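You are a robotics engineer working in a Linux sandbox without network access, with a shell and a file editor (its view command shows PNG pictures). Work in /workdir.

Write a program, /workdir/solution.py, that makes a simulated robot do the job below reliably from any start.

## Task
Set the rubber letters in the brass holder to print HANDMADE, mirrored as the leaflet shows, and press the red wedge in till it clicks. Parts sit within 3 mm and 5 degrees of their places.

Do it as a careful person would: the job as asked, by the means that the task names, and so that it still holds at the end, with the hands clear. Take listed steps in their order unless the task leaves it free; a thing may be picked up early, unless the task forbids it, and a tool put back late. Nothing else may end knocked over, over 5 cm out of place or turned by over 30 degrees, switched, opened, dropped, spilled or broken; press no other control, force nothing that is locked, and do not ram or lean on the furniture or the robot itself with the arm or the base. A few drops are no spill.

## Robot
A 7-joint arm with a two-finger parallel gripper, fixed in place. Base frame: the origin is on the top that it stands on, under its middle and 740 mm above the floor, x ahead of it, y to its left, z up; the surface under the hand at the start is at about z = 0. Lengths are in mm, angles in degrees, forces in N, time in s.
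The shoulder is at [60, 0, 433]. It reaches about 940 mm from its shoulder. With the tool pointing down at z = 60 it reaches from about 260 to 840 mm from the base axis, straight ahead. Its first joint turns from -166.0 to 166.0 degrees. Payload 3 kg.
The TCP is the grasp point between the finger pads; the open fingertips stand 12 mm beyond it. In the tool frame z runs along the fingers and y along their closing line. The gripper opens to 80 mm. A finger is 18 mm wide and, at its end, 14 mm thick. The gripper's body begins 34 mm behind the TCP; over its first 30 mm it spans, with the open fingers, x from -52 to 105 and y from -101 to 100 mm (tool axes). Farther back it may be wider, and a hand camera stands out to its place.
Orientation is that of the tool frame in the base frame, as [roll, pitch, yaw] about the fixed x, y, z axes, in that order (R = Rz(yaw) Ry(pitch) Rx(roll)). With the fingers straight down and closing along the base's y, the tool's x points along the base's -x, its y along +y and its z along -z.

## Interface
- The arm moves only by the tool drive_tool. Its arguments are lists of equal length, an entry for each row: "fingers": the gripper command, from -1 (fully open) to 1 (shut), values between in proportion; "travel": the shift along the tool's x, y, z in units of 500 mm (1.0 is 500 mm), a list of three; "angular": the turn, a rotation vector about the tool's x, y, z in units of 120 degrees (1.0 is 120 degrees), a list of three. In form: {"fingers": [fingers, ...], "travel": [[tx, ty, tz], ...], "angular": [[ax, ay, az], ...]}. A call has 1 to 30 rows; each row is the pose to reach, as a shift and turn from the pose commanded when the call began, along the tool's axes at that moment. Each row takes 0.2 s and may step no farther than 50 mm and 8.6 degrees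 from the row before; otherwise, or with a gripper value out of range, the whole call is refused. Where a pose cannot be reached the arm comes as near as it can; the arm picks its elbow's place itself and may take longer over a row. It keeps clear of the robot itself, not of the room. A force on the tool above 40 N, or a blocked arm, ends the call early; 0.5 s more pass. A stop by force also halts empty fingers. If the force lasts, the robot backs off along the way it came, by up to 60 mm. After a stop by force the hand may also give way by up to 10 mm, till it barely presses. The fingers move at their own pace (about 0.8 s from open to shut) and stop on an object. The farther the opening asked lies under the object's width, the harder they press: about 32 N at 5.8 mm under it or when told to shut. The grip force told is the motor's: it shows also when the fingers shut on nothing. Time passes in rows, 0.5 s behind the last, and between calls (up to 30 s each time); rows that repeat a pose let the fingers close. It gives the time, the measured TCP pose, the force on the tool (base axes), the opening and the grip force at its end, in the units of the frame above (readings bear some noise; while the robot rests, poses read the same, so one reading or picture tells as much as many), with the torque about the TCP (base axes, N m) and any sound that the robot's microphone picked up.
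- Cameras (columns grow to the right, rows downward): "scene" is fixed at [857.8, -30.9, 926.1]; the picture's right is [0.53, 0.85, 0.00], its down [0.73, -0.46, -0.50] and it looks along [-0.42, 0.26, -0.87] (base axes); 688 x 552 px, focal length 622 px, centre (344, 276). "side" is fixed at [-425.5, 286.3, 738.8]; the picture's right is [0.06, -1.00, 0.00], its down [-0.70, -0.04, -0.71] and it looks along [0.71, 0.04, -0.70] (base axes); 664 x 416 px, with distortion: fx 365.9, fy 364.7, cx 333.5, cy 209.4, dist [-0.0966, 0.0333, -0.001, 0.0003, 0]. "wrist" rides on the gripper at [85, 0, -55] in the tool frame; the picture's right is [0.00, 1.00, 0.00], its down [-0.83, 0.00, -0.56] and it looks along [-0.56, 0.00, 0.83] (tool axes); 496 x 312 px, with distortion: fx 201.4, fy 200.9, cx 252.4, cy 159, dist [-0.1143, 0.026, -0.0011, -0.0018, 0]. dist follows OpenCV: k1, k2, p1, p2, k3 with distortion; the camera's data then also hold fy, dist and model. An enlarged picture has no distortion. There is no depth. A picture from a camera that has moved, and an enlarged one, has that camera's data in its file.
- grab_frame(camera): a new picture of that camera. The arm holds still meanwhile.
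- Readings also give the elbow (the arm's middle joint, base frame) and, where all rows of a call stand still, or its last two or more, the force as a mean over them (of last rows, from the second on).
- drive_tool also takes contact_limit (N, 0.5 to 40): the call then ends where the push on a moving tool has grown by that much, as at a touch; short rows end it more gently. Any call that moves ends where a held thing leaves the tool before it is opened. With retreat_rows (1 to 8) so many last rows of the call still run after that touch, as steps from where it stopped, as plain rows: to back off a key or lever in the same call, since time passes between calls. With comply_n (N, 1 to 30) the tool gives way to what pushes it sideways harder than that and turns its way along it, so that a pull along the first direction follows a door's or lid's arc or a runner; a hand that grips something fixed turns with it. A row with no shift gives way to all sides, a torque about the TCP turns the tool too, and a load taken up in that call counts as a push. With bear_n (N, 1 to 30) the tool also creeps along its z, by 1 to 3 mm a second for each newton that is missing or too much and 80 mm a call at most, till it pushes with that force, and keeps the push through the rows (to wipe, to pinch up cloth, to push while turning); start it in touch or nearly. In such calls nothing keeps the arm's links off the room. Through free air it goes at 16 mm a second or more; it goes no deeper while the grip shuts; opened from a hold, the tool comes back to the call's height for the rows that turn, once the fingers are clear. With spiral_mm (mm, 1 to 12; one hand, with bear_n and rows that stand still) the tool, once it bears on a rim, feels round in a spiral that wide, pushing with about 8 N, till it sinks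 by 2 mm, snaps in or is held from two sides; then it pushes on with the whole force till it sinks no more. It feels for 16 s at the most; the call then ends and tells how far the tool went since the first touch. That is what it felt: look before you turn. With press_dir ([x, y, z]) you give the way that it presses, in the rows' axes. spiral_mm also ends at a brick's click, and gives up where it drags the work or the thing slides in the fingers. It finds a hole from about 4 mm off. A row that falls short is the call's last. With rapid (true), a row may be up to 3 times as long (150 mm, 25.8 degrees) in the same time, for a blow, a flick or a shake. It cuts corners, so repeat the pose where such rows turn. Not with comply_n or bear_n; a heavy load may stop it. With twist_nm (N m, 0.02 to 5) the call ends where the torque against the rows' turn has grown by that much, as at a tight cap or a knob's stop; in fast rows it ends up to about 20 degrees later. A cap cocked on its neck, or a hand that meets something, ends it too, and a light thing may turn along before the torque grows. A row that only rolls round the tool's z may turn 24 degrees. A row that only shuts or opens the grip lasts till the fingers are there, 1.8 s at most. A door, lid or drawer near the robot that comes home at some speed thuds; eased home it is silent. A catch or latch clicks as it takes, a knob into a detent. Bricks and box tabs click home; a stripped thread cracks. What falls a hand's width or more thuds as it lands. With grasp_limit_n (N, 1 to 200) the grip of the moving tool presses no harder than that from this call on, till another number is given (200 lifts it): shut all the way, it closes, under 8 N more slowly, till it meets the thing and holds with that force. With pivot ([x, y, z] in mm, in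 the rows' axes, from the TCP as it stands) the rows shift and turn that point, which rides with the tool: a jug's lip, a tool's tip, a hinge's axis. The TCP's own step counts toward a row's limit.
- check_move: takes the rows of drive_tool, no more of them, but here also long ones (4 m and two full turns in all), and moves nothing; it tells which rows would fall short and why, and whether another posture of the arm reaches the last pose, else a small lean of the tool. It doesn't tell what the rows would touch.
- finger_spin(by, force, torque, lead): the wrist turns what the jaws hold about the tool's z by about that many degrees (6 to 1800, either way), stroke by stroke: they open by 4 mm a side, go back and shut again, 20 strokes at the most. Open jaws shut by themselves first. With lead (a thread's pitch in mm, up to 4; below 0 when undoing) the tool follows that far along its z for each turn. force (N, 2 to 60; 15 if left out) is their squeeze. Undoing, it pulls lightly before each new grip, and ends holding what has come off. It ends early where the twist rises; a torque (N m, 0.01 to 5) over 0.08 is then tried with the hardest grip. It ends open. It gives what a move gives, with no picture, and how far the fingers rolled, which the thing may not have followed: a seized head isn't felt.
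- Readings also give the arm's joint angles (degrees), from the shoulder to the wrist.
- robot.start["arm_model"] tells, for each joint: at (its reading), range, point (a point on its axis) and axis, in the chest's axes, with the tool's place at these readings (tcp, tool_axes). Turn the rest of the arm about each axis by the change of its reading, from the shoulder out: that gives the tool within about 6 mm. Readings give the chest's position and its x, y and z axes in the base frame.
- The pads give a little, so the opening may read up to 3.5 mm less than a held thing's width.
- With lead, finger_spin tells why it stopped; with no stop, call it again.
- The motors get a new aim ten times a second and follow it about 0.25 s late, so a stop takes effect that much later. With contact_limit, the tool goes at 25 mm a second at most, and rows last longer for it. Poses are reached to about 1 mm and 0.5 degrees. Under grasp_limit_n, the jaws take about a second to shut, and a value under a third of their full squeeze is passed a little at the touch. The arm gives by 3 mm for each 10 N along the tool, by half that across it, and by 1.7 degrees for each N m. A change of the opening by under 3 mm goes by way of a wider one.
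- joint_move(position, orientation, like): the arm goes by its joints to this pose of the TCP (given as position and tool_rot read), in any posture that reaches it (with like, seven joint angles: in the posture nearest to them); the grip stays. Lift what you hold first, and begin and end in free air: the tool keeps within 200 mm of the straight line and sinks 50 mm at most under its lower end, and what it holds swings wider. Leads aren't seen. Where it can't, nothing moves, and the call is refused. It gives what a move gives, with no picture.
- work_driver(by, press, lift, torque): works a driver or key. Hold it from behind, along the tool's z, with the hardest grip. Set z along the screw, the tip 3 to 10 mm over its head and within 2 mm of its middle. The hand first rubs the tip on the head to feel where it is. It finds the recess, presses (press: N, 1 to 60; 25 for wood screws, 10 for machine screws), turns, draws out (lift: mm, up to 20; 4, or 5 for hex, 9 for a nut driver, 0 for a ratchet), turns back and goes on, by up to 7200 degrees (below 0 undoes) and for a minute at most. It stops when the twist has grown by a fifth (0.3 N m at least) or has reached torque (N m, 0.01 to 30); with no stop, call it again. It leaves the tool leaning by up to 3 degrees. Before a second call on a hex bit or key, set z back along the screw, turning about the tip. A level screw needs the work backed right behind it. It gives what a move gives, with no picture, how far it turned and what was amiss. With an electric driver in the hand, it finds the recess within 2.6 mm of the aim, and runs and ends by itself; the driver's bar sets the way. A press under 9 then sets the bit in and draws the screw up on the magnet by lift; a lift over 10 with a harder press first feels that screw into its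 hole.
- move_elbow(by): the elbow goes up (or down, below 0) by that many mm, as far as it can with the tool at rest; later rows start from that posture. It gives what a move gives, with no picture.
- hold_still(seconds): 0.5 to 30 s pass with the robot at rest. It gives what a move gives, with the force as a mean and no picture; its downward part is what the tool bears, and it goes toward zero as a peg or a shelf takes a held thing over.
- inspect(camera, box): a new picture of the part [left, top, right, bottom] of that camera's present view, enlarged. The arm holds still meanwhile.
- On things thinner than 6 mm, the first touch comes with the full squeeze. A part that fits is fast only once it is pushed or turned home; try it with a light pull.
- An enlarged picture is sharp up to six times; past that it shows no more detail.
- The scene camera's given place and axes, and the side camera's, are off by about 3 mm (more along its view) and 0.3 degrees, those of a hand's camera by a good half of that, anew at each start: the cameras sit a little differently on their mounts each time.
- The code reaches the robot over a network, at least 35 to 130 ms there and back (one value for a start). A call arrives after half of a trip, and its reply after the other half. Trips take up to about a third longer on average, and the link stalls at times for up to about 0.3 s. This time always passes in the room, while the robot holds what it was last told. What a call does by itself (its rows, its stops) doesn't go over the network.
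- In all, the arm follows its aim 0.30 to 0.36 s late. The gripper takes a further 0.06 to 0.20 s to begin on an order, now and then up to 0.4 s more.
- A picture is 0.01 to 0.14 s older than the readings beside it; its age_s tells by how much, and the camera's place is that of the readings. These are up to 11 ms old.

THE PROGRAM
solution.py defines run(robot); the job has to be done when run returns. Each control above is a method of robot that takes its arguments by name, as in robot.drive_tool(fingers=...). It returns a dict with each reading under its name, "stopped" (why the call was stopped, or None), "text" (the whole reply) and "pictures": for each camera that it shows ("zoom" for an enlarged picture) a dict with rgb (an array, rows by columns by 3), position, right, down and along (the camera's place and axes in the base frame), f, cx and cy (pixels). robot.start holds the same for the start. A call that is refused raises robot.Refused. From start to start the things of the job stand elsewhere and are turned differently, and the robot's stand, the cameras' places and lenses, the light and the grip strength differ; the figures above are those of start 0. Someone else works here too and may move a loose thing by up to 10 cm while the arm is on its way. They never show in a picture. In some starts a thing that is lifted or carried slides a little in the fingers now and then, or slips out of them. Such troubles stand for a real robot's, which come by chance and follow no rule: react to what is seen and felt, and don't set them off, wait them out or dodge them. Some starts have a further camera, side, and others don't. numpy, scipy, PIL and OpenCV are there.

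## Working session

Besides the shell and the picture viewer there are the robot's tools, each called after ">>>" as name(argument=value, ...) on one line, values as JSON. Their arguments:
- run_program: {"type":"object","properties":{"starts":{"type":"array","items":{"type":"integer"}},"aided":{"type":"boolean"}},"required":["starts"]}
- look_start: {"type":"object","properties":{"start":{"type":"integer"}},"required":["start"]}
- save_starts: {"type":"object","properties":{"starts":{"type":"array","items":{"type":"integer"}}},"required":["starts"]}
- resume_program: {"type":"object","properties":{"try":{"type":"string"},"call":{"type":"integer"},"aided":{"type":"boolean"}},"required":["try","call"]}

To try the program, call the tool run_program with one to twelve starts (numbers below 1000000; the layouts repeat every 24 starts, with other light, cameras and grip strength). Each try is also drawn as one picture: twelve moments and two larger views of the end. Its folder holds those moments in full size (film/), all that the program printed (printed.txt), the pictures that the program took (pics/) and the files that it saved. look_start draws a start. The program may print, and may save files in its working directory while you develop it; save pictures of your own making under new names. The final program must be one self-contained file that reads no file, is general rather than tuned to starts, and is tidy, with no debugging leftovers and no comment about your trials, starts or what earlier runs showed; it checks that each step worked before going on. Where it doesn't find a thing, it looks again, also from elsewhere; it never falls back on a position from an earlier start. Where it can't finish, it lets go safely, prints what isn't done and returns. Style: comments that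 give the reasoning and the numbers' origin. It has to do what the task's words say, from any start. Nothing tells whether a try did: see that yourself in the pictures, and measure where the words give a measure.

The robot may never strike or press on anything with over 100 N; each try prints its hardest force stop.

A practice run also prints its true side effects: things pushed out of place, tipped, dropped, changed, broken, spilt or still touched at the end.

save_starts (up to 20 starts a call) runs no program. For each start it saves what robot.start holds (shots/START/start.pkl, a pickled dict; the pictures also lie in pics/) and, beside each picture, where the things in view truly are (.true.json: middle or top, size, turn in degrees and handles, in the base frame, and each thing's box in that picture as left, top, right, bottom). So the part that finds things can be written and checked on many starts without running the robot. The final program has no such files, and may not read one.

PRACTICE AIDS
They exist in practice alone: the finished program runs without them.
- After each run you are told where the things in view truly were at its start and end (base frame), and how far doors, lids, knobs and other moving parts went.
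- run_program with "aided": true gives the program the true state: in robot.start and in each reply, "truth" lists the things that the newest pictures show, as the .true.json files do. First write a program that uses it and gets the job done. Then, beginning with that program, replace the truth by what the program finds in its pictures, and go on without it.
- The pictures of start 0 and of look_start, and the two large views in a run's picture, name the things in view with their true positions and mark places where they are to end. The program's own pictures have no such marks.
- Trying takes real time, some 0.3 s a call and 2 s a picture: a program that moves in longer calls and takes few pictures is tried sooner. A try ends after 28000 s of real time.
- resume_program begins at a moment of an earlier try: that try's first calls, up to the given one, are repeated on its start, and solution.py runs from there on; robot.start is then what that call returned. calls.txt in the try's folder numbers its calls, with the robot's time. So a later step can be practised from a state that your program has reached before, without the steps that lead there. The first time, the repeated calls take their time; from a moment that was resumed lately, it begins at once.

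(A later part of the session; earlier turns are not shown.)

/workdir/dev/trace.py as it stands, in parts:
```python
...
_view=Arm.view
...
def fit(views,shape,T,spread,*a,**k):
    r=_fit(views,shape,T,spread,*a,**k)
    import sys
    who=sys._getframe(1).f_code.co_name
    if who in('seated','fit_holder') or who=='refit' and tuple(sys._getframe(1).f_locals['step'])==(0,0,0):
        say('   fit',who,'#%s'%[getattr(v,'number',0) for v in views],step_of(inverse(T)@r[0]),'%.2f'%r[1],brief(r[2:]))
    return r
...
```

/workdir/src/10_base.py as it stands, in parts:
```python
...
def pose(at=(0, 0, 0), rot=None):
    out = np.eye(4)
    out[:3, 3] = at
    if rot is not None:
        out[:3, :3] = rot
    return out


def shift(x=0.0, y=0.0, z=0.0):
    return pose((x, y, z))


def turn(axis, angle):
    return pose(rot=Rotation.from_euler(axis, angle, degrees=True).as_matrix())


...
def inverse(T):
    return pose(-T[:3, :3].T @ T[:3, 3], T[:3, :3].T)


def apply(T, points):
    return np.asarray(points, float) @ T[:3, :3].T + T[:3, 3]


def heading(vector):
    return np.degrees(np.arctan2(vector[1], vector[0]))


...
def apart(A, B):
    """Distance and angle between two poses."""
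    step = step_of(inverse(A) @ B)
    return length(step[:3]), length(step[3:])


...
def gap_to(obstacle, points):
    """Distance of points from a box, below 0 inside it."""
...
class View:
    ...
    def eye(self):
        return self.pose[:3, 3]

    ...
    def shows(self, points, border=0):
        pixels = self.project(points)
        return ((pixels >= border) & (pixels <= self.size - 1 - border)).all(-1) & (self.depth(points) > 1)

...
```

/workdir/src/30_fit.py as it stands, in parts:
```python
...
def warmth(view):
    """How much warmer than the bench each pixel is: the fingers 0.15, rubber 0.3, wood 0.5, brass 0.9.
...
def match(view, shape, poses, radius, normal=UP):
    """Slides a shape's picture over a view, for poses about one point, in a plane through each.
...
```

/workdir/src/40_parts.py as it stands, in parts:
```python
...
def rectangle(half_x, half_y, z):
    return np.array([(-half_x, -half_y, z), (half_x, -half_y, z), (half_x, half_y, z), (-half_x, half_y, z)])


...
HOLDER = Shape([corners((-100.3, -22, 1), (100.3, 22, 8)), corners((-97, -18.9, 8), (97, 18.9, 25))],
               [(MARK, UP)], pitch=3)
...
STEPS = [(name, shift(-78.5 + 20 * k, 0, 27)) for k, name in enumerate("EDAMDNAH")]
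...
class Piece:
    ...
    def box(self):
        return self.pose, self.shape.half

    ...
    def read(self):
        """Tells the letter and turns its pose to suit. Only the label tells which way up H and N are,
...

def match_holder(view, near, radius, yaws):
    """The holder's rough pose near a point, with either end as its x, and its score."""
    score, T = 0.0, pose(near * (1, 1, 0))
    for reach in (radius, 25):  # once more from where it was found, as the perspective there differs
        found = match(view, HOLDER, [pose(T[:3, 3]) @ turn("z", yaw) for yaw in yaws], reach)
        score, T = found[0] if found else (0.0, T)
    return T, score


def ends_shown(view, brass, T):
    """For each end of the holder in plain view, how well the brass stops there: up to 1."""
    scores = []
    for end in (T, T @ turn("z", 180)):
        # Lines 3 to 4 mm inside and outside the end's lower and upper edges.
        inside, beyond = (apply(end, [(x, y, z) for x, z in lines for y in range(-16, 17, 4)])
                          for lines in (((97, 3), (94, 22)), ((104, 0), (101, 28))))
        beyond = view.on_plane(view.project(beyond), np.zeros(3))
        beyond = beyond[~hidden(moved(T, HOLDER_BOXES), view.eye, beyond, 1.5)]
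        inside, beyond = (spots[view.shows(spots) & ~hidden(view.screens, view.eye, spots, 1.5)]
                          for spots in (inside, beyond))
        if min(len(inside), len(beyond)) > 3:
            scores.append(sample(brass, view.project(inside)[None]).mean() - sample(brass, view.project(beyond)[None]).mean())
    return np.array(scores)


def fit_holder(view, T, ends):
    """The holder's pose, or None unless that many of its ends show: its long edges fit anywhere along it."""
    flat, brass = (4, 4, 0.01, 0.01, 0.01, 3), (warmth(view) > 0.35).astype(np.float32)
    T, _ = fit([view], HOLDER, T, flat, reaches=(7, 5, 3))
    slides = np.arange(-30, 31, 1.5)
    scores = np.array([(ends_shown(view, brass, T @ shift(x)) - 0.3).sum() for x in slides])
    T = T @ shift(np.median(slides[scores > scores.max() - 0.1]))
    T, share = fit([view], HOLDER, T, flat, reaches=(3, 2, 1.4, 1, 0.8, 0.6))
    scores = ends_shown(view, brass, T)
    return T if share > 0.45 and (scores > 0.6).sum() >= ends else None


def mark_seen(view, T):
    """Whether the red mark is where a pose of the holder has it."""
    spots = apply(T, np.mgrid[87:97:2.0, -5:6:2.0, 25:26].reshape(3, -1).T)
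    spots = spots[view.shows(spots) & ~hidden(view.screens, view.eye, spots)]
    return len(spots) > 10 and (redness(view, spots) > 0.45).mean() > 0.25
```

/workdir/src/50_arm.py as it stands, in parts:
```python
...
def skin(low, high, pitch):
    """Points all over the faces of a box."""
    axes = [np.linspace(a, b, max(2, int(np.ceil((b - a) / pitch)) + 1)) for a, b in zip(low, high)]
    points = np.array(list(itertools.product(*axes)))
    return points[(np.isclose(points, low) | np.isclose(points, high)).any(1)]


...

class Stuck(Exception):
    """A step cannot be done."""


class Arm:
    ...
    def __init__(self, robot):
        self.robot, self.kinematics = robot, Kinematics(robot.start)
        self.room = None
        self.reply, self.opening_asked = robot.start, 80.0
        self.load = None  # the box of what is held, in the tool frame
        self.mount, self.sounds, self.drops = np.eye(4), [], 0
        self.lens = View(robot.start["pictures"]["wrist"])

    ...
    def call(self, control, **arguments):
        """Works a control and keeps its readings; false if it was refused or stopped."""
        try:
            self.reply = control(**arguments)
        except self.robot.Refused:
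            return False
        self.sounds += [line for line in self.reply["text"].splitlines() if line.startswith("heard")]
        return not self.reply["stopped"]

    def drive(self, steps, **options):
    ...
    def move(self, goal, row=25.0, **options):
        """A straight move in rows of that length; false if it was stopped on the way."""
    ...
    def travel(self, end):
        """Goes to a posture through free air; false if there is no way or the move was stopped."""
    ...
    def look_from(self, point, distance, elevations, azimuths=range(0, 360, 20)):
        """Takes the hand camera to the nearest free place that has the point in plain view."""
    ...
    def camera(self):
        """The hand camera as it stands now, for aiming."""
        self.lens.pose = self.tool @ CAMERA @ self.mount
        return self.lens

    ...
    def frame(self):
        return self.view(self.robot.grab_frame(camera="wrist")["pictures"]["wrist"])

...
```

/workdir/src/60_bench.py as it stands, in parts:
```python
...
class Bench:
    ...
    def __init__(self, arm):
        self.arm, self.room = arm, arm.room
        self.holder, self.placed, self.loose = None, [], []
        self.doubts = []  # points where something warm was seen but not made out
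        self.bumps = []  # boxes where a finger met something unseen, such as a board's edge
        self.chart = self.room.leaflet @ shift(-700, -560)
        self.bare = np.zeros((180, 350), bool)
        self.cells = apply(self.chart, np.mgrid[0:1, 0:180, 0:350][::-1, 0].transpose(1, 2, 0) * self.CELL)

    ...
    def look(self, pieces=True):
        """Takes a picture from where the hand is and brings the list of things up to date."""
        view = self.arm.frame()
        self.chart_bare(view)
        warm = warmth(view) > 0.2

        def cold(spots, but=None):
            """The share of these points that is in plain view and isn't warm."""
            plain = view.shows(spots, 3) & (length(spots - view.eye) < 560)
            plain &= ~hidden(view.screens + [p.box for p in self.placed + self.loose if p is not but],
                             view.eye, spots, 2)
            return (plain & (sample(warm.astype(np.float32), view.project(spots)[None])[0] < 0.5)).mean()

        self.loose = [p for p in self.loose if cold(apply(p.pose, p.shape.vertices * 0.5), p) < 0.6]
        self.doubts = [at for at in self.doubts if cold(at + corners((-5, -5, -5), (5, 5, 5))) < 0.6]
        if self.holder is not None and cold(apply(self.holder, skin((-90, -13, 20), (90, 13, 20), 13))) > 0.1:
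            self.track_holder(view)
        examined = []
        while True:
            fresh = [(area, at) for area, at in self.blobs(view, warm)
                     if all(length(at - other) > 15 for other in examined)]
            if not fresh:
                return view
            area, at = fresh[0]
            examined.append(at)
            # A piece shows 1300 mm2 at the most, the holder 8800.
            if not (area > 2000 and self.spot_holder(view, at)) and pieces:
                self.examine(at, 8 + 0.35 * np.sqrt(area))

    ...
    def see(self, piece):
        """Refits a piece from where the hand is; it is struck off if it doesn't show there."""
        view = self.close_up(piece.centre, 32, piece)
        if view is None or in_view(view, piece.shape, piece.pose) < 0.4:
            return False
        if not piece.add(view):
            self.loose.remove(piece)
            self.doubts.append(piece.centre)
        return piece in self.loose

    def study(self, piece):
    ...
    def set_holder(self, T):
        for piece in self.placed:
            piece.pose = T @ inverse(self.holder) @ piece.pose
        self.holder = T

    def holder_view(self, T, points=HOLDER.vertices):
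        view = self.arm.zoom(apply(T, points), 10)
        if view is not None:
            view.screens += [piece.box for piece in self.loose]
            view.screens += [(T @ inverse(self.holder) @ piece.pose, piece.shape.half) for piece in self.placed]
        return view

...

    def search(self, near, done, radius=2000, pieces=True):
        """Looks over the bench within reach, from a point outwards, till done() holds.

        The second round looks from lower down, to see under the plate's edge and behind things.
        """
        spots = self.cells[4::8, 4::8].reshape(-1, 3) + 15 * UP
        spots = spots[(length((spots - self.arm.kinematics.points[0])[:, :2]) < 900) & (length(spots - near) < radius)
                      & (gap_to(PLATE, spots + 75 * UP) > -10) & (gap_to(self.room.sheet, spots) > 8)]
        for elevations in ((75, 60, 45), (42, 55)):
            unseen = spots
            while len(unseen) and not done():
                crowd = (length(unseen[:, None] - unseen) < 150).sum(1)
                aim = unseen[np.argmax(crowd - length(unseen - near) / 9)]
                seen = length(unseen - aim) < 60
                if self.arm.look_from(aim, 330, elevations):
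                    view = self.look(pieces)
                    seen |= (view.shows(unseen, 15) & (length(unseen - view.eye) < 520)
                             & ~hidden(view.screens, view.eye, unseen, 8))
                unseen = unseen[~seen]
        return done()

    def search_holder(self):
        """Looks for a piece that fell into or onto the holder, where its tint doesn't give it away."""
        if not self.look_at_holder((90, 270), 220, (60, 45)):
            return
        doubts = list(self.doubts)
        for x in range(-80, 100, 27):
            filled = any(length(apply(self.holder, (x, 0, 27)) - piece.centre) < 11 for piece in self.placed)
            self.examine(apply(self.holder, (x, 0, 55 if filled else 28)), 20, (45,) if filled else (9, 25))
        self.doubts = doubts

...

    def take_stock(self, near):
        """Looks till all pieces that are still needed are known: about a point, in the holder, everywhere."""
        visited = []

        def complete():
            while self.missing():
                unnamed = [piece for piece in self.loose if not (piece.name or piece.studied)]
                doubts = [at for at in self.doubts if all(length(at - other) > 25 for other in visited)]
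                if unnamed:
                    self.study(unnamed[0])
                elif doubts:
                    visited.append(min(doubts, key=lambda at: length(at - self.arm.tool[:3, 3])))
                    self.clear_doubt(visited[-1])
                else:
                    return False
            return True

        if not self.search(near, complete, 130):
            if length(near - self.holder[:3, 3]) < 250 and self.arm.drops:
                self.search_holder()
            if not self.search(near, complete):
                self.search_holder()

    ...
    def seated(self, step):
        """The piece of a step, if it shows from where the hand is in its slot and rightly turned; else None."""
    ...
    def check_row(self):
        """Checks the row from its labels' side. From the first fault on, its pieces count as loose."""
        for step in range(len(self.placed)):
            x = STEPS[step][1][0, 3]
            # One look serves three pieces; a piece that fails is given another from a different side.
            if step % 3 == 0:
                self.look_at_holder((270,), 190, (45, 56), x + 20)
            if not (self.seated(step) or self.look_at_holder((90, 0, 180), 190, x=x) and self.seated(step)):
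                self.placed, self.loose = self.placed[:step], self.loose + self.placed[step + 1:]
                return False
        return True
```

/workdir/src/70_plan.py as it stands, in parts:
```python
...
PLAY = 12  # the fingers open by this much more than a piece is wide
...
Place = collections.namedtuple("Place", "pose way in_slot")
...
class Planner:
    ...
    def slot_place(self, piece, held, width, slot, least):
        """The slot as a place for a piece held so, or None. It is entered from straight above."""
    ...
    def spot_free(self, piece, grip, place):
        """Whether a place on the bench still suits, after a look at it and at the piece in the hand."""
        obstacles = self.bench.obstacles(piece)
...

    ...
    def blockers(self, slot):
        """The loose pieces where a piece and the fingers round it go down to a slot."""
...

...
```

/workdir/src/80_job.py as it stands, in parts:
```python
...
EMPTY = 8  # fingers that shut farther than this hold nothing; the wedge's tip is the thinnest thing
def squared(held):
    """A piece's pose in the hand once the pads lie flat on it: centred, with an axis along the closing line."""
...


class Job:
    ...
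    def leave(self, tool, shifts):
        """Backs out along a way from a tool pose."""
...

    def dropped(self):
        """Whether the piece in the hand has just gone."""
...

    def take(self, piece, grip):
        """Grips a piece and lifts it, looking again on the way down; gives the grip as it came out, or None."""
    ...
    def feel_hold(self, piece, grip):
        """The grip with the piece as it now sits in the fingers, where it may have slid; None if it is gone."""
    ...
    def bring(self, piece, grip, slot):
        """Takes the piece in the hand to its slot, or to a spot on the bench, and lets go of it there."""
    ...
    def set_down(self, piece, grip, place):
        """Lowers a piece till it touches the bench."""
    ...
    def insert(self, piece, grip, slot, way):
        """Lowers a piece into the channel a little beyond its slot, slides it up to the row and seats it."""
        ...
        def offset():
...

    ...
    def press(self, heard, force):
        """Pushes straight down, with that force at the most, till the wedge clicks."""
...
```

```bash
cd /workdir; cat src/80_job.py; cat dev/trace.py dev/lib.py dev/build.sh
```

```text
# ---------------------------------------------------------------------------------------------
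# The job
# ---------------------------------------------------------------------------------------------

EMPTY = 8  # fingers that shut farther than this hold nothing; the wedge's tip is the thinnest thing


def squared(held):
    """A piece's pose in the hand once the pads lie flat on it: centred, with an axis along the closing line."""
    axis = held[:3, np.abs(held[1, :3]).argmax()]
    align = Rotation.align_vectors([(0, np.sign(axis[1]), 0)], [axis])[0].as_matrix()
    return pose(held[:3, 3] * (1, 0, 1), align @ held[:3, :3])


class Job:
    """The steps of the leaflet, each taken from what the bench shows at that moment."""

    def __init__(self, robot):
        self.arm = Arm(robot)
        self.bench = self.planner = None
        self.clicked = False

    def survey(self):
        """Finds the leaflet, which gives the room; then the holder, the camera's true place and the pieces."""
        arm = self.arm
        views = [View(picture) for picture in arm.robot.start["pictures"].values()]
        leaflet, score = locate_leaflet(views)
        for _ in range(3):
            # The leaflet correlates by 0.55 and more, a wrong place by under 0.4.
            if score < 0.45:
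                arm.move(shift(z=20) @ arm.tool @ turn("z", -80), contact_limit=5)
                views.append(arm.frame())
                leaflet, score = locate_leaflet(views)
        if score < 0.45:
            raise Stuck("the leaflet was not found")
        arm.room, views = Room(arm.kinematics, leaflet), []
        for x in (-120, 120):
            azimuths = [heading(-leaflet[:3, 1]) + off for off in (-20, 0, 20)]
            if arm.look_from(apply(leaflet, (x, 20, 90)), 380, (40, 55), azimuths):
                views.append(arm.frame())
        closer, score = locate_leaflet(views, leaflet) if views else (leaflet, 0)
        arm.room = Room(arm.kinematics, closer if score > 0.45 else leaflet)
        self.bench = Bench(arm)
        self.planner = Planner(self.bench)
        for _ in range(3):
            self.bench.find_holder()
            if self.bench.calibrate():
                break
        self.bench.take_stock(self.bench.holder[:3, 3])

    def leave(self, tool, shifts):
        """Backs out along a way from a tool pose."""
        for step in shifts:
            if not self.arm.move(pose(step) @ tool, 6, contact_limit=8) and not self.dropped():
                self.arm.move(pose(step) @ tool, 3, contact_limit=15)

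    def dropped(self):
        """Whether the piece in the hand has just gone."""
        gone = self.arm.load is not None and self.arm.reply["opening"] < EMPTY
        if gone:
            self.arm.load = None
            self.arm.drops += 1
        return gone

    def take(self, piece, grip):
        """Grips a piece and lifts it, looking again on the way down; gives the grip as it came out, or None."""
        arm, bench, planned, known = self.arm, self.bench, piece.pose, (piece.name, piece.oriented)
        arm.grip(grip.width + PLAY)
        if not arm.travel(grip.way.joints):
            return None
        bench.look()
        shifts, tool = grip.way.shifts, planned @ inverse(grip.held)
        for level in reversed(range(len(shifts))):
            free = piece in bench.loose and arm.move(pose(shifts[level]) @ tool, 6, contact_limit=5)
            if free:
                bench.see(piece)
            distance, angle = apart(planned, piece.pose)
            fresh = piece.pose @ inverse(grip.held)
            room = self.planner.crowding(fresh, [grip.width + PLAY], bench.obstacles(piece), least=0.3)
            if not (free and piece in bench.loose and distance < 6 and angle < 8 and np.isfinite(room[0])
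                    and (not known[1] or known == (piece.name, piece.oriented))):
                self.leave(tool, shifts[level:])
                return None
            tool = fresh
        arm.move(pose(shifts[0]) @ tool, 3, contact_limit=5)
        arm.move(tool, 2, contact_limit=4)
        if apart(arm.tool, tool)[0] > 2.5:
            # A finger has met something unseen: the next plan keeps both off where they are now.
            tips = [arm.tool @ turn("z", side) @ shift(y=grip.width / 2 + PLAY / 2) for side in (0, 180)]
            bench.bumps += [box(tip, (-9, 0, FINGERTIP), (9, 14, FINGERTIP + 6)) for tip in tips]
        elif arm.grip(0) > EMPTY:
            held = inverse(arm.tool) @ piece.pose
            arm.load = (held, piece.shape.half)
            bench.loose.remove(piece)
            self.leave(arm.tool, shifts)
            return grip._replace(held=held)
        arm.grip(grip.width + PLAY)
        self.leave(tool, shifts)
        return None

    def feel_hold(self, piece, grip):
        """The grip with the piece as it now sits in the fingers, where it may have slid; None if it is gone."""
        arm = self.arm
        if self.dropped() or arm.load is None:
            return None
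        held = squared(grip.held)
        width = 2 * np.abs(held[1, :3]) @ piece.shape.half
        if grip.askew and arm.reply["opening"] > width + 1.5:
            return grip  # it is held by its edges, as it stood
        arm.load = None  # it must not hide itself
        view, axes = arm.zoom(apply(arm.tool @ held, piece.shape.vertices), 12), arm.tool[:3, :3]

        def refit(step):
            start = arm.tool @ shift(step[0], 0, step[1]) @ turn("y", step[2]) @ held
            return fit([view], piece.shape, start, (2, 0.3, 2, 0.3, 4, 0.3), axes, (2.5, 1.6, 1, 0.7, 0.5))

        T, share = refit((0, 0, 0))
        if share < 0.8:
            steps = itertools.product((0, -5, 5), (0, 5, 10), (0, -12, 12, -25, 25))
            T, share = max([(T, share + 0.08)] + [refit(step) for step in steps], key=lambda entry: entry[1])
        held = squared(inverse(arm.tool) @ T) if share > 0.5 else held
        arm.load = (held, piece.shape.half)
        return grip._replace(held=held)

    def bring(self, piece, grip, slot):
        """Takes the piece in the hand to its slot, or to a spot on the bench, and lets go of it there."""
        arm, bench, planner = self.arm, self.bench, self.planner
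        back = Place(piece.pose, grip.way, False)
        for attempt in range(6):
            grip = self.feel_hold(piece, grip)
            if grip is None:
                return
            place = planner.place(piece, grip, slot if attempt < 4 else None) or back
            if not arm.travel(place.way.joints):
                continue
            view = bench.look()
            if place.in_slot and not (bench.track_holder(view) and apart(place.pose, bench.holder @ slot)[0] < 3):
                bench.find_holder()
                continue
            grip = self.feel_hold(piece, grip)
            if grip is None:
                return
            if place.in_slot:
                if not planner.blockers(slot) and planner.slot_place(piece, grip.held, grip.width, slot, 0.2):
                    return self.insert(piece, grip, slot, place.way)
            elif place is back or planner.spot_free(piece, grip, place):
                return self.set_down(piece, grip, place)
        raise Stuck("no place to set a piece down could be reached")

    def release(self, piece, grip, way):
        """Opens the fingers, backs out and counts the piece as loose where it was let go."""
        arm, gone = self.arm, self.dropped() or self.arm.load is None
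        tool = arm.tool
        arm.load = None
        arm.grip(grip.width + PLAY)
        self.leave(tool, way.shifts)
        if not gone:
            piece.pose, piece.views, piece.oriented, piece.studied = tool @ grip.held, [], False, False
            self.bench.loose.append(piece)

    def set_down(self, piece, grip, place):
        """Lowers a piece till it touches the bench."""
        tool = place.pose @ inverse(grip.held)
        if all(self.arm.move(pose(step) @ tool, 6, contact_limit=4) for step in [*place.way.shifts[::-1], 8 * UP]):
            self.arm.move(shift(z=-8) @ tool, 1, contact_limit=2.5)
        self.release(piece, grip, place.way)
        if piece in self.bench.loose:
            self.bench.see(piece)

    def insert(self, piece, grip, slot, way):
        """Lowers a piece into the channel a little beyond its slot, slides it up to the row and seats it."""
        arm, target = self.arm, self.bench.holder @ slot

        def at(x, y, z):
            return target @ shift(x, y, z) @ inverse(grip.held)

        def offset():
            return (inverse(target) @ arm.tool @ grip.held)[:3, 3]

        # The foot is at the row's top 36 mm up and at the rim 16 mm up. The channel has 0.4 mm of play
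        # a side and the foot a chamfer of 1 mm, so tries that far apart leave no gap between them.
        arm.move(at(2.5, 0, 42), 6, contact_limit=5)
        for x, y in ((2.5, 0), (2.5, 1), (2.5, -1), (4, 2), (4, -2), (5.5, 0), (5.5, 1), (5.5, -1)):
            arm.move(at(x, y, max(offset()[2], 20)), 2, contact_limit=5)
            if arm.move(at(x, y, 20), 2, contact_limit=4):
                arm.settle(at(x, y, 20))
                arm.move(at(x, y, 8), 1.5, contact_limit=5)
            if self.dropped() or offset()[2] < 11:
                break
            arm.move(shift(z=4) @ arm.tool, 2)
        else:
            self.leave(at(*offset()[:2], 0), way.shifts)
            self.bench.find_holder()
            return self.bring(piece, grip, None)
        if arm.load is not None:
            if not arm.move(at(-1.2, *offset()[1:]), 0.6, contact_limit=2.5):
                arm.move(at(*(offset() + (0.4, 0, 0))))
            heard = len(arm.sounds)
            arm.move(at(*offset()[:2], -3), 1, contact_limit=5)
            if piece.shape is WEDGE:
                self.press(heard, 20)
        self.release(piece, grip, way)

    def press(self, heard, force):
        """Pushes straight down, with that force at the most, till the wedge clicks."""
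        arm = self.arm
        for _ in range(12):
            self.clicked |= any("snap" in sound or "click" in sound for sound in arm.sounds[heard:])
            if self.clicked or abs(arm.reply["force"][2]) > force:
                return
            arm.move(shift(z=-2) @ arm.tool, 0.7)

    def press_wedge(self, wedge, slot):
        """Presses the wedge in with the shut fingers' tips."""
        arm = self.arm
        for tilt, yaw in itertools.product((0, 15, 30, -15), (0, 180)):
            held = inverse(shift(z=WEDGE.half[2] + 4) @ tool_down(yaw, tilt) @ shift(z=-FINGERTIP))
            place = self.planner.slot_place(wedge, held, 0, slot, 0.2)
            if place and arm.grip(0) < EMPTY and arm.travel(place.way.joints):
                heard, tool = len(arm.sounds), place.pose @ inverse(held)
                arm.move(pose(place.way.shifts[-1]) @ tool, 6, contact_limit=4)
                arm.move(shift(z=-6) @ tool, 2, contact_limit=4)
                self.press(heard, 30)
                self.leave(tool, place.way.shifts)
                return

    def drag_holder(self):
        """Draws the holder a little away from what leaves the hand no room at a slot."""
        arm, bench = self.arm, self.bench
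        bench.find_holder()
        plan = None if self.planner.slots_roomy(bench.holder) else self.planner.holder_drag()
        if plan is None:
            return
        (grip, drag), planned = plan, bench.holder
        tool = planned @ inverse(grip.held)
        arm.grip(grip.width + PLAY)
        if arm.travel(grip.way.joints) and bench.track_holder(bench.look()) and apart(planned, bench.holder)[0] < 3:
            if arm.move(tool, 2, contact_limit=4) and abs(arm.grip(0) - grip.width) < 4:
                arm.move(pose(drag) @ tool, 2, contact_limit=15)
                bench.set_holder(pose((arm.tool - tool)[:3, 3] * (1, 1, 0)) @ bench.holder)
            arm.grip(grip.width + PLAY)
            self.leave(arm.tool, grip.way.shifts)
        bench.find_holder()

    def confirm(self, piece):
        """Adds a piece that is about in the next slot to the row, if a look finds it seated."""
        bench, step = self.bench, len(self.bench.placed)
        if piece.shape is WEDGE and not self.clicked:
            self.press_wedge(piece, STEPS[step][1])
        bench.loose.remove(piece)
        bench.placed.append(piece)
        seated = (bench.track_holder(self.arm.frame()) and bench.seated(step)
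                  or bench.look_at_holder((270, 90), 190, x=STEPS[step][1][0, 3]) and bench.seated(step))
        bench.placed.pop()
        if seated and (piece.shape is LETTER or self.clicked):
            bench.placed.append(seated)
            return True
        bench.loose.append(piece)
        return False

    def advance(self):
        """Does the next thing towards filling the first empty slot."""
        bench, planner = self.bench, self.planner
        name, slot = STEPS[len(bench.placed)]
        if name in bench.missing():
            bench.take_stock(self.arm.tool[:3, 3] * (1, 1, 0))
        wanted = sorted((piece for piece in bench.loose if piece.name == name),
                        key=lambda piece: length(piece.centre - (bench.holder @ slot)[:3, 3]))
        if wanted and length(apply(inverse(bench.holder @ slot), wanted[0].centre) * (1, 1, 0.3)) < 6:
            if self.confirm(wanted[0]):
                # The wedge locks the row, so the row is checked before it and once more after it.
                if len(bench.placed) >= len(STEPS) - 1:
                    bench.check_row()
                return
            if self.clicked:
                raise Stuck("the wedge has clicked, but it doesn't show in its place")
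        if not planner.slots_roomy(bench.holder):
            self.drag_holder()
        # Only pieces of the job are moved. One that is upright and unnamed may be a spare letter.
        needed = [piece for piece in bench.loose if piece.name in dict(STEPS)
                  or piece.name is None and piece.pose[2, 2] < 0.9]
        blockers = [piece for piece in planner.blockers(slot) if piece not in wanted[:1]]
        aside = [piece for piece in needed if piece not in wanted
                 and (piece.name is None and name in bench.missing()
                      or any(length(piece.centre - other.centre) < 80 for other in wanted))]
        if not blockers + wanted + aside:
            raise Stuck(f"{name} was not found")
        for piece in blockers + wanted + aside:
            bench.study(piece)
            aim = slot if piece.name == name and piece.oriented and not blockers else None
            grip = piece in bench.loose and planner.grip(piece, aim)
            if grip:
                grip = self.take(piece, grip)
                if grip:
                    self.bring(piece, grip, aim)
                return
        # Nothing can be gripped as things are known: what was only suspected is dropped, and all is seen anew.
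        bench.bumps, bench.doubts = [], []
        for piece in blockers + wanted:
            if piece in bench.loose and self.arm.look_from(piece.centre, 200, (70, 55, 40)):
                bench.look()
                if piece in bench.loose:
                    bench.see(piece)

    def work(self):
        self.survey()
        tries = collections.Counter()
        while len(self.bench.placed) < len(STEPS):
            step = len(self.bench.placed)
            tries[step] += 1
            # A piece that lies on its side takes three moves and a check; the rest is for mishaps.
            if tries[step] > 20:
                raise Stuck(f"{STEPS[step][0]} could not be set")
            if self.clicked and step < len(STEPS) - 1:
                raise Stuck("the wedge has locked a row that isn't right")
            self.advance()

    def stand_back(self):
        """Sets down whatever is still held, straight below, and ends with the hand open and high."""
        arm = self.arm
        if arm.load is not None:
            top = arm.tool
            arm.move(pose(top[:3, 3] * (1, 1, 0), top[:3, :3]), 2, contact_limit=3)
            arm.load = None
            arm.grip(arm.reply["opening"] + PLAY)
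            arm.move(top, 6, contact_limit=8)
        if self.bench is not None and self.bench.holder is not None:
            arm.look_from(self.bench.holder[:3, 3], 340, (70, 56))
            arm.grip(80)


def run(robot):
    job = Job(robot)
    try:
        job.work()
        print("HANDMADE is set, and the wedge has clicked in.")
    except Stuck as reason:
        done = len(job.bench.placed) if job.bench else 0
        print(f"Not finished: {reason}. Not done: {', '.join(name for name, _ in STEPS[done:])}.")
    job.stand_back()

# ---- development tracing (not part of the final program)
import functools,time,traceback,pickle
np.set_printoptions(precision=1,suppress=True,linewidth=220)
DEPTH=[0]; ARM=[None]; SHOTS=[]; TRUTH={}; LOG=open('log.txt','w'); NPIC=[0]
def say(*a):
    print('%6.1f'%ARM[0].reply['time_s'] if ARM[0] else '','  '*DEPTH[0],*a,file=LOG,flush=True)
def brief(x):
    if isinstance(x,Piece): return '<%s%s %s up%s>'%(x.name,'' if x.oriented else '?',x.centre.round(1),x.pose[2,:3].round(2).tolist())
    if isinstance(x,Grip): return 'Grip(w%.0f %s %s %s J%s)'%(x.width,step_of(inverse(x.held)),'K' if x.askew else '',np.array(x.way.shifts).round().tolist(),x.way.joints.round())
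    if isinstance(x,Place): return 'Place(%s %s)'%(step_of(x.pose),x.in_slot)
    if isinstance(x,np.ndarray): return str(step_of(x)) if x.shape==(4,4) else str(x)
    if isinstance(x,View): return 'view'
    if isinstance(x,(tuple,list)): return '('+', '.join(map(brief,x))+')'
    if callable(x) or isinstance(x,Way): return '.'
    if isinstance(x,float): return '%.2f'%x
    return str(x)[:60]
def traced(owner,name,enter=True,after=None,show=True):
    f=getattr(owner,name) if owner else globals()[name]
    @functools.wraps(f)
    def g(*a,**k):
        args=brief(a[1:] if owner else a) if show else ''
        if enter: say(name,args)
        DEPTH[0]+=1
        try: r=f(*a,**k)
        finally: DEPTH[0]-=1
        extra=after(a,r) if after else ''
        if not enter or r is not None or extra: say(name,'' if enter else args,'->',brief(r),extra)
        return r
    if owner: setattr(owner,name,g)
    else: globals()[name]=g
for n in 'survey take bring insert set_down press_wedge drag_holder confirm advance feel_hold'.split(): traced(Job,n)
for n in 'study calibrate find_holder search search_holder take_stock clear_doubt check_row seated'.split(): traced(Bench,n)
traced(Bench,'see',False,lambda a,r:brief(a[1])+terr(a[1]))
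traced(Bench,'examine',False,lambda a,r:brief([p for p in a[0].loose if length(p.centre-a[1])<35]))
traced(Bench,'track_holder',False,lambda a,r:brief(a[0].holder)+herr(a[0].holder),False)
traced(Bench,'spot_holder',False,lambda a,r:brief(a[0].holder))
traced(Bench,'look',False,lambda a,r:'loose %s doubts %s'%(''.join((p.name or '?')[0] for p in a[0].loose),brief(a[0].doubts)),False)
for n in 'grip place holder_drag'.split(): traced(Planner,n,False,show=False)
traced(None,'locate_leaflet',False,show=False)
def terr(p):
    ts=[t for t in TRUTH.values() if 'board' not in t['name']]
    if not ts: return ''
    t=min(ts,key=lambda t:length(np.array(t['centre'])-p.centre)); return ' truth %s err %s'%(t['name'][-5:],p.centre-t['centre'])
def herr(H):
    t=[t for t in TRUTH.values() if 'holder' in t['name']]
    return ' err %s %.1f'%((H[:3,3]-t[0]['centre'])[:2],(heading(H[:3,0])-t[0]['yaw']+180)%360-180) if t else ''
_call=Arm.call
def call(self,control,**k):
    ARM[0]=self; before=self.reply; ok=_call(self,control,**k); r=self.reply
    if r is before: say('REFUSED',control.__name__,str(k)[:200])
    elif r['stopped'] or 'heard' in r['text']: say('STOP',r['stopped'],r['position'],r['force'],r['opening'],[l for l in r['text'].splitlines() if l.startswith('heard')])
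    elif length(r['force'])>3: say('force',r['position'],r['force'])
    return ok
Arm.call=call
_travel=Arm.travel
def travel(self,end):
    ok=_travel(self,end)
    if not ok: say('TRAVEL FAILED',end,self.joints)
    elif np.abs(self.joints-end).max()>8: say('POSTURE DIFFERS',end,self.joints)
    return ok
Arm.travel=travel
_view=Arm.view
def view(self,picture):
    v=_view(self,picture); NPIC[0]+=1; v.number=NPIC[0]
    SHOTS.append(dict(n=NPIC[0],t=self.reply['time_s'],jpg=cv2.imencode('.png',v.rgb.astype(np.uint8))[1],K=v.K,told=v.told,mount=self.mount,screens=v.screens,tool=self.tool)); return v
Arm.view=view
_fit=fit
def fit(views,shape,T,spread,*a,**k):
    r=_fit(views,shape,T,spread,*a,**k)
    import sys
    who=sys._getframe(1).f_code.co_name
    if who in('seated','fit_holder') or who=='refit' and tuple(sys._getframe(1).f_locals['step'])==(0,0,0):
        say('   fit',who,'#%s'%[getattr(v,'number',0) for v in views],step_of(inverse(T)@r[0]),'%.2f'%r[1],brief(r[2:]))
    return r
_run=run
def run(robot):
    for name in ('grab_frame','inspect'):
        def wrap(f):
            def g(**k):
                r=f(**k); tr=r.get('truth')
                if tr:
                    TRUTH.clear()
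                    for t in (tr if isinstance(tr,list) else tr['things']): TRUTH[(t['name'],tuple(t['centre']))]=t
                return r
            return g
        try: setattr(robot,name,wrap(getattr(robot,name)))
        except Exception as e: print(e)
    t0=time.time()
    try: _run(robot)
    except Exception: print(traceback.format_exc()[-1500:]); say(traceback.format_exc())
    print('pictures',NPIC[0],'real %.0f cpu %.0f'%(time.time()-t0,time.process_time()),'drops',ARM[0] and ARM[0].drops)
    pickle.dump(SHOTS,open('shots.pkl','wb'))
import glob,sys,time
sys.path.insert(0,'/workdir/dev')
from u import *
for _f in sorted(glob.glob('/workdir/src/*.py')): exec(compile(open(_f).read(),_f,'exec'))
np.set_printoptions(precision=2,suppress=True,linewidth=200)
def mkview(x,mount=None):
    v=View.__new__(View); v.told=x['told']; v.pose=x['told'] if mount is None else x['told']@mount
    v.K=x['K']; v.dist=np.zeros(5); v.rgb=x['rgb'].astype(np.float32); v.size=np.array(x['rgb'].shape[1::-1]); v.screens=list(x.get('screens',[])); return v
def data(s): return pickle.load(open(f'/workdir/data/d{s}.pkl','rb'))
def tpose(th): return pose(th[1])@turn('z',th[2])
def overlay(v,shape,T,k=2,crop=None):
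    im=cv2.resize(np.clip(v.rgb*1.2,0,255).astype(np.uint8),None,fx=k,fy=k,interpolation=cv2.INTER_CUBIC)
    p,n=shape.edges(v,T); px=(v.project(apply(T,p))+0.5)*k-0.5
    for q in px: cv2.circle(im,(int(round(q[0])),int(round(q[1]))),1,(0,255,0),-1)
    if crop:
        c=px.mean(0).astype(int) if len(px) else np.array([200,200]); im=np.pad(im,((crop,crop),(crop,crop),(0,0)))[c[1]:c[1]+2*crop,c[0]:c[0]+2*crop]
    return im
def shots(run):
    import glob
    S=pickle.load(open(glob.glob(f'/workdir/runs/{run:03d}_*/shots.pkl' if isinstance(run,int) else f'/workdir/runs/{run}/shots.pkl')[0],'rb')); V={}
    for x in S:
        x['rgb']=cv2.imdecode(x['jpg'],1); v=mkview(x,x['mount']); v.tool=x['tool']; v.t=x['t']; V[x['n']]=v
    return V
def show(ims,cols=3,w=None): mont([i.rgb.astype(np.uint8) if isinstance(i,View) else i for i in ims],cols,'/workdir/pics/z.png',w)
#!/bin/bash
# usage: build.sh [extra files]; concatenates src and the extras into solution.py
cd /workdir; cat src/*.py "$@" > solution.py; python3 -m py_compile solution.py
```

```bash
cd /workdir; python3 - <<'EOF'
import re
def sub(path, old, new):
    s=open(path).read()
    assert s.count(old)==1,(path,old[:60],s.count(old))
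    open(path,'w').write(s.replace(old,new))
def between(path,a,b,new):
    s=open(path).read(); i=s.index(a); j=s.index(b,i)
    open(path,'w').write(s[:i]+new+s[j:])
B='src/60_bench.py'
sub(B,'''        self.bumps = []  # boxes where a finger met something unseen, such as a board's edge
''','''        self.bumps = []  # boxes where a finger met something unseen, such as a board's edge
        self.lost = apply(self.room.leaflet, (0, -220, 0))  # where a search begins
''')
sub(B,'''        self.loose = [p for p in self.loose if cold(apply(p.pose, p.shape.vertices * 0.5), p) < 0.6]
''','''        for piece in [p for p in self.loose if cold(apply(p.pose, p.shape.vertices * 0.5), p) > 0.6]:
            self.loose.remove(piece)
            self.lost = piece.centre
''')
sub(B,'''            self.track_holder(view)
        examined = []''','''            self.spot_holder(view, self.holder[:3, 3])
        examined = []''')
sub(B,'''            if not fresh:
                return view
''','''            if not fresh:
                return
''')
sub(B,'''            self.doubts.append(piece.centre)
        return piece in self.loose''','''            self.doubts.append(piece.centre)
            self.lost = piece.centre
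        return piece in self.loose''')
between(B,'    def holder_view(','    def search(self, near','''    def holder_view(self, T, points, loose=True):
        view = self.arm.zoom(apply(T, points), 10)
        if view is not None:
            view.screens += [piece.box for piece in self.loose if loose]
            view.screens += [(T @ inverse(self.holder) @ piece.pose, piece.shape.half) for piece in self.placed]
        return view

    def spot_holder(self, view, near):
        """Takes the large warm thing near a point for the holder, if it fits and shows its mark."""
        T, score = match_holder(view, near)
        for end in (T, T @ turn("z", 180)) if score > 0.35 else ():
            zoom = self.holder_view(end, HOLDER.vertices * (1.1, 1, 1), loose=False)
            found = zoom and fit_holder(zoom, end, 2)
            if found is not None and mark_seen(zoom, found):
                self.set_holder(found)
                # What was made out where the holder now proves to be was the holder or its row.
                footprint = box(found, (-104, -26, -50), (104, 26, 80))
                self.loose = [piece for piece in self.loose if gap_to(footprint, piece.centre) > 0]
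                self.doubts = [at for at in self.doubts if gap_to(footprint, at) > 10]
                return True
        return False

    def track_holder(self):
        """Refits the holder, which is loose, about its last pose; false if it doesn't show there."""
        spots = skin((-110, -22, 0), (110, 22, 25), 22)
        spots = spots[self.arm.camera().shows(apply(self.holder, spots))]
        zoom = self.holder_view(self.holder, spots) if len(spots) else None
        found = zoom and fit_holder(zoom, self.holder, 1)
        if found is not None:
            self.set_holder(found)
        return found is not None

    def calibrate(self):
        """Solves for the hand camera's place and the holder's, from far and near looks round it."""
        views, ends = [], [rectangle(20, 22, 15) + (x, 0, 0) for x in (-80, 80)]
        facing = heading(self.holder[:3, 0])
        for azimuth, distance, aim in ((0, 150, 70), (90, 260, 0), (180, 150, -70), (270, 260, 0)):
            if self.arm.look_from(apply(self.holder, (aim, 0, 15)), distance, (55, 70),
                                  [facing + azimuth + off for off in (-25, 0, 25)]):
                parts = [ends[aim > 0] * (1, 1.6, 1)] if aim else [HOLDER.vertices] + ends
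                views += [self.holder_view(self.holder, part) for part in parts]
        views, T, mount = [view for view in views if view is not None], self.holder, self.arm.mount
        for reaches in ((7, 5, 3, 2, 1.4, 1), (3, 2, 1.4, 1, 0.8, 0.6)):
            T, share, mount = fit(views, HOLDER, T, FLAT, reaches=reaches, mount=mount)
        if share > 0.55:
            self.holder, self.arm.mount = T, mount
        return share > 0.55

    def look_at_holder(self, sides, x=0.0, distance=190, elevations=(56, 45, 68)):
        """Measures the holder from one of these sides, counted from its red end; false if it isn't there."""
        azimuths = [heading(self.holder[:3, 0]) + side + off for side in sides for off in (-25, 0, 25)]
        if not self.arm.look_from(apply(self.holder, (x, 0, 25)), distance, elevations, azimuths):
            return False
        if self.track_holder():
            return True
        self.look(pieces=False)
        return False

    def find_holder(self, end=1):
        """Measures the holder, first from its red (1) or its plain end (-1); searches if it has gone."""
        looks = [((90 - 90 * end,), 45 * end), ((90, 270), 0), ((90 + 90 * end,), -45 * end),
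                 (range(0, 360, 60), 0, 280)]
        for _ in range(3):
            last = self.holder
            if last is not None and any(self.look_at_holder(*look) for look in looks):
                return
            near = self.lost if last is None else last[:3, 3]
            if not self.search(near, lambda: self.holder is not last, pieces=False):
                break
        raise Stuck("the holder was not found")

''')
sub(B,'''        if not self.look_at_holder((90, 270), 220, (60, 45)):
''','''        if not self.look_at_holder((90, 270), 0, 220, (60, 45)):
''')
sub(B,'''    def take_stock(self, near):
        """Looks till all pieces that are still needed are known: about a point, in the holder, everywhere."""
        visited = []
''','''    def take_stock(self):
        """Looks till all pieces still needed are known: where one was lost, in the holder, everywhere."""
        visited, near = [], self.lost * (1, 1, 0)
''')
sub(B,'''                self.look_at_holder((270,), 190, (45, 56), x + 20)
            if not (self.seated(step) or self.look_at_holder((90, 0, 180), 190, x=x) and self.seated(step)):''','''                self.look_at_holder((270,), x + 20, 190, (45, 56))
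            if not (self.seated(step) or self.look_at_holder((90, 0, 180), x) and self.seated(step)):''')
P='src/40_parts.py'
between(P,'def match_holder(','def ends_shown','''def match_holder(view, near):
    """The holder's rough pose near a point, with either end as its x, and its score."""
    score, T = 0.0, pose(near * (1, 1, 0))
    for reach in (110, 25):  # once more from where it was found, as the perspective there differs
        found = match(view, HOLDER, [pose(T[:3, 3]) @ turn("z", yaw) for yaw in range(0, 180, 4)], reach)
        score, T = found[0] if found else (0.0, T)
    return T, score


''')
between(P,'def fit_holder(','def mark_seen','''FLAT = (4, 4, 0.01, 0.01, 0.01, 3)  # how far the holder may be from a guess: it lies flat on the bench


def fit_holder(view, T, ends):
    """The holder's pose, or None unless that many of its ends show: its long edges fit anywhere along it."""
    brass, slides = (warmth(view) > 0.35).astype(np.float32), np.arange(-30, 31, 1.5)
    for reaches in ((7, 5, 3), (3, 2)):
        T, _ = fit([view], HOLDER, T, FLAT, reaches=reaches)
        scores = np.array([(ends_shown(view, brass, T @ shift(x)) - 0.3).sum() for x in slides])
        T = T @ shift(np.median(slides[scores > scores.max() - 0.1]))
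    T, share = fit([view], HOLDER, T, FLAT, reaches=(3, 2, 1.4, 1, 0.8, 0.6))
    return T if share > 0.45 and (ends_shown(view, brass, T) > 0.6).sum() >= ends else None


''')
A='src/50_arm.py'
sub(A,'''        self.mount, self.sounds, self.drops = np.eye(4), [], 0
''','''        self.drops = []  # the places where it slipped out
        self.mount, self.sounds = np.eye(4), []
''')
sub(A,'''        return not self.reply["stopped"]
''','''        if self.load is not None and self.reply["opening"] < EMPTY:
            self.load = None
            self.drops.append(self.tool[:3, 3])
        return not self.reply["stopped"]
''')
sub(A,'''class Stuck(Exception):''','''EMPTY = 8  # fingers that shut farther than this hold nothing; the wedge's tip is the thinnest thing


class Stuck(Exception):''')
J='src/80_job.py'
sub(J,'''EMPTY = 8  # fingers that shut farther than this hold nothing; the wedge's tip is the thinnest thing


''','')
sub(J,'''        self.bench.take_stock(self.bench.holder[:3, 3])
''','''        self.bench.take_stock()
''')
between(J,'    def leave(','    def take(','''    def leave(self, tool, shifts):
        """Backs out along a way from a tool pose."""
        for step in shifts:
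            if not self.arm.move(pose(step) @ tool, 6, contact_limit=8):
                self.arm.move(pose(step) @ tool, 3, contact_limit=15)

''')
sub(J,'''            held = inverse(arm.tool) @ piece.pose
            arm.load''','''            held = inverse(arm.tool) @ piece.pose
            # The pads square the piece up, unless it jams by its edges as it stood.
            if not grip.askew or arm.reply["opening"] < 2 * np.abs(squared(held)[1, :3]) @ piece.shape.half + 1.5:
                held = squared(held)
            arm.load''')
between(J,'    def feel_hold(','        arm.load = None  # it must','''    def see_hold(self, piece, grip):
        """The grip with the piece as it now sits in the fingers, where it may have slid."""
        arm, held = self.arm, grip.held
        if arm.load is None or apart(held, squared(held))[1] > 1:
            return grip
''')
between(J,'    def bring(','    def set_down(','''    def bring(self, piece, grip, slot):
        """Takes the piece in the hand to its slot, or to a spot on the bench, and lets go of it there."""
        arm, bench, planner = self.arm, self.bench, self.planner
        back = Place(piece.pose, grip.way, False)
        for attempt in range(7):
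            slot = slot if attempt < 4 else None
            place = planner.place(piece, grip, slot) or back
            if place.in_slot and arm.load is not None:
                # Above a slot the hand hides the holder's ends, so it is measured on the way there.
                bench.find_holder(1 if grip.held[0, 0] > 0 else -1)
                place = planner.place(piece, grip, slot) or back
            holder, arrived = bench.holder, arm.load is not None and arm.travel(place.way.joints)
            if arm.load is None:
                bench.lost = arm.drops[-1]
                return
            if not arrived:
                continue
            bench.look()
            grip = self.see_hold(piece, grip)
            if not place.in_slot:
                if place is back or planner.spot_free(piece, grip, place):
                    return self.set_down(piece, grip, place)
            elif planner.blockers(slot):
                slot = None
            elif bench.holder is holder and planner.slot_place(piece, grip.held, grip.width, slot, 0.2):
                if self.insert(piece, grip, slot, place.way):
                    return
                slot = slot if bench.check_row() and attempt == 0 else None
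        raise Stuck("no place to set a piece down could be reached")

    def release(self, piece, grip, way):
        """Opens the fingers, backs out and counts the piece as loose where it was let go."""
        arm, bench, tool = self.arm, self.bench, self.arm.tool
        if arm.load is None:
            bench.lost = arm.drops[-1]
        else:
            piece.pose, piece.views, piece.oriented, piece.studied = tool @ grip.held, [], False, False
            bench.loose.append(piece)
        arm.load = None
        arm.grip(grip.width + PLAY)
        self.leave(tool, way.shifts)

''')
sub(J,'''        """Lowers a piece into the channel a little beyond its slot, slides it up to the row and seats it."""
''','''        """Lowers a piece into the channel a little beyond its slot, slides it up to the row and seats it.

        False if it found no way in and is still held.
        """
''')
sub(J,'''            if self.dropped() or offset()[2] < 11:''','''            if arm.load is None or offset()[2] < 11:''')
sub(J,'''            self.bench.find_holder()
            return self.bring(piece, grip, None)
''','''            return False
''')
sub(J,'''                self.press(heard, 20)
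        self.release(piece, grip, way)
''','''                self.press(heard, 20)
        self.release(piece, grip, way)
        return True
''')
sub(J,'''        if arm.travel(grip.way.joints) and bench.track_holder(bench.look()) and apart(planned, bench.holder)[0] < 3:
            if arm.move(tool, 2, contact_limit=4) and abs(arm.grip(0) - grip.width) < 4:''','''        if arm.travel(grip.way.joints):
            bench.look()
            if bench.holder is planned and arm.move(tool, 2, contact_limit=4) and abs(arm.grip(0) - grip.width) < 4:''')
sub(J,'''        seated = (bench.track_holder(self.arm.frame()) and bench.seated(step)
                  or bench.look_at_holder((270, 90), 190, x=STEPS[step][1][0, 3]) and bench.seated(step))
''','''        seated = bench.seated(step) or bench.look_at_holder((270, 90), STEPS[step][1][0, 3]) and bench.seated(step)
''')
sub(J,'''            bench.take_stock(self.arm.tool[:3, 3] * (1, 1, 0))''','''            bench.take_stock()''')
T='dev/trace.py'
sub(T,'advance feel_hold','advance see_hold')
sub(T,"if who in('seated','fit_holder') or who","if who in('seated','calibrate') or who=='fit_holder' and len(k['reaches'])>3 or who")
sub(T,"    v=_view(self,picture); NPIC[0]+=1; v.number=NPIC[0]\n","    v=_view(self,picture); NPIC[0]+=1; v.number=NPIC[0]\n    if NPIC[0]>270: raise RuntimeError('picture cap')\n")
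EOF
dev/build.sh dev/trace.py && echo ok; cat dev/t_h.py | head -40
```

```text
ok
from lib import *
V=shots(11); H=pose((510.9,301.1,0))@turn('z',-159.1)
for n in (4,6,7,8,9,10,11,12,13,37,40,47,50,53,58,64,66,67,73):
    v=V[n]; v.screens=[b for b in v.screens if not (length(b[1]-(10,10,18))<1 and b[0][2,3]<40)]+([(H@STEPS[0][1],LETTER.half)] if n>39 else [])
    out=[]; t=time.time()
    for dx in (0,5,-5,12,-12,20,-20,40,-40):
        T=fit_holder(v,H@shift(dx,1.5)@turn('z',1),1); out.append(' None' if T is None else '%5.1f'%step_of(inverse(H)@T)[0])
    print(n,' | '.join(out),'%.1f'%((time.time()-t)/9),ends_shown(v,(warmth(v)>.35).astype(np.float32),H))
```

>>> run_program(starts=[19], aided=true)

```text
start 19: the program ran to its end; ended at 23 s after 8 calls; force stops 0; side effects: none; picture: runs/012_start19/film.png
truly, at the start (base frame, mm): brass letter holder middle [511.0, 301.0, 13.0], turned -159.0 degrees; rubber letter e middle [404.0, 135.0, 18.0], turned -21.0 degrees; rubber letter d middle [502.0, 152.0, 18.0], turned 116.0 degrees; rubber letter a middle [671.0, 177.0, 24.0], turned -30.0 degrees; rubber letter m middle [661.0, 110.0, 18.0], turned -171.0 degrees; rubber letter d middle [259.0, 391.0, 18.0], turned 64.0 degrees; rubber letter n middle [754.0, 377.0, 18.0], turned -84.0 degrees; rubber letter a middle [370.0, 359.0, 18.0], turned 34.0 degrees; rubber letter h middle [331.0, 149.0, 18.0], turned -139.0 degrees; red wedge middle [651.0, 385.0, 22.0], turned -82.0 degrees; word stamp leaflet middle [483.0, 530.0, 133.0], turned -1.0 degrees; rubber letter t middle [185.0, 277.0, 24.0], turned -2.0 degrees; rubber letter s middle [183.0, 207.0, 24.0], turned -2.0 degrees; first letter board middle [184.0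, 242.0, 6.0], turned -2.0 degrees; second letter board middle [758.0, 235.0, 9.0], turned 1.0 degrees; rubber letter r middle [817.0, 271.0, 24.0], turned 1.0 degrees
truly, at the end (base frame, mm): brass letter holder middle [511.0, 301.0, 13.0], turned -159.0 degrees; rubber letter e middle [404.0, 135.0, 18.0], turned -21.0 degrees; rubber letter d middle [502.0, 152.0, 18.0], turned 116.0 degrees; rubber letter a middle [671.0, 177.0, 24.0], turned -30.0 degrees; rubber letter m middle [661.0, 110.0, 18.0], turned -171.0 degrees; rubber letter d middle [259.0, 391.0, 18.0], turned 64.0 degrees; rubber letter n middle [754.0, 377.0, 18.0], turned -84.0 degrees; rubber letter a middle [370.0, 359.0, 18.0], turned 34.0 degrees; rubber letter h middle [331.0, 149.0, 18.0], turned -139.0 degrees; red wedge middle [651.0, 385.0, 22.0], turned -82.0 degrees; word stamp leaflet middle [483.0, 530.0, 133.0], turned -1.0 degrees; rubber letter s middle [183.0, 207.0, 24.0], turned -2.0 degrees; rubber letter t middle [185.0, 277.0, 24.0], turned -2.0 degrees; first letter board middle [184.0, 242.0, 6.0], turned -2.0 degrees; second letter board middle [758.0, 235.0, 9.0], turned 1.0 degrees; rubber letter o middle [819.0, 201.0, 24.0], turned 1.0 degrees
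Traceback (most recent call last):
  File "solution.py", line 2054, in run
    try: _run(robot)
         ~~~~^^^^^^^
  File "solution.py", line 1958, in run
    job.work()
    ~~~~~~~~^^
  File "solution.py", line 1929, in work
    self.survey()
    ~~~~~~~~~~~^^
  File "solution.py", line 1988, in g
    try: r=f(*a,**k)
           ~^^^^^^^^
  File "solution.py", line 1669, in survey
    self.bench.find_holder()
    ~~~~~~~~~~~~~~~~~~~~~~^^
  File "solution.py", line 1988, in g
    try: r=f(*a,**k)
           ~^^^^^^^^
  File "solution.py", line 1254, in find_holder
    if not self.search(near, lambda: self.holder is not last, pieces=False):
           ~~~~~~~~~~~^^^^^^^^^^^^^^^^^^^^^^^^^^^^^^^^^^^^^^^^^^^^^^^^^^^^^
  File "solution.py", line 1988, in g
    try: r=f(*a,**k)
           ~^^^^^^^^
  File "solution.py", line 1274, in search
    seen |= (view.shows(unseen, 15) & (length(unseen - view.eye) < 520)
             ^^^^^^^^^^
AttributeError: 'NoneType' object has no attribute 'shows'

pictures 5 real 32 cpu 18 drops []
```

```bash
cd /workdir; python3 - <<'EOF'
s=open('src/60_bench.py').read()
s=s.replace('''            if not fresh:
                return
''','''            if not fresh:
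                return view
''')
open('src/60_bench.py','w').write(s)
EOF
cat > dev/ed.py <<'EOF'
def sub(path, old, new):
    path='/workdir/'+path
    s=open(path).read()
    assert s.count(old)==1,(path,old[:60],s.count(old))
    open(path,'w').write(s.replace(old,new))
def between(path,a,b,new):
    path='/workdir/'+path
    s=open(path).read(); i=s.index(a); j=s.index(b,i)
    open(path,'w').write(s[:i]+new+s[j:])
BASE,L,F,P,A,B,PL,J,T='src/10_base.py src/20_leaflet.py src/30_fit.py src/40_parts.py src/50_arm.py src/60_bench.py src/70_plan.py src/80_job.py dev/trace.py'.split()
EOF
dev/build.sh dev/trace.py; python3 -m pyflakes solution.py 2>&1 | head; python3 -m pylint --version 2>&1 | head -1
```

```text
python3.13: No module named pyflakes
python3.13: No module named pylint
```

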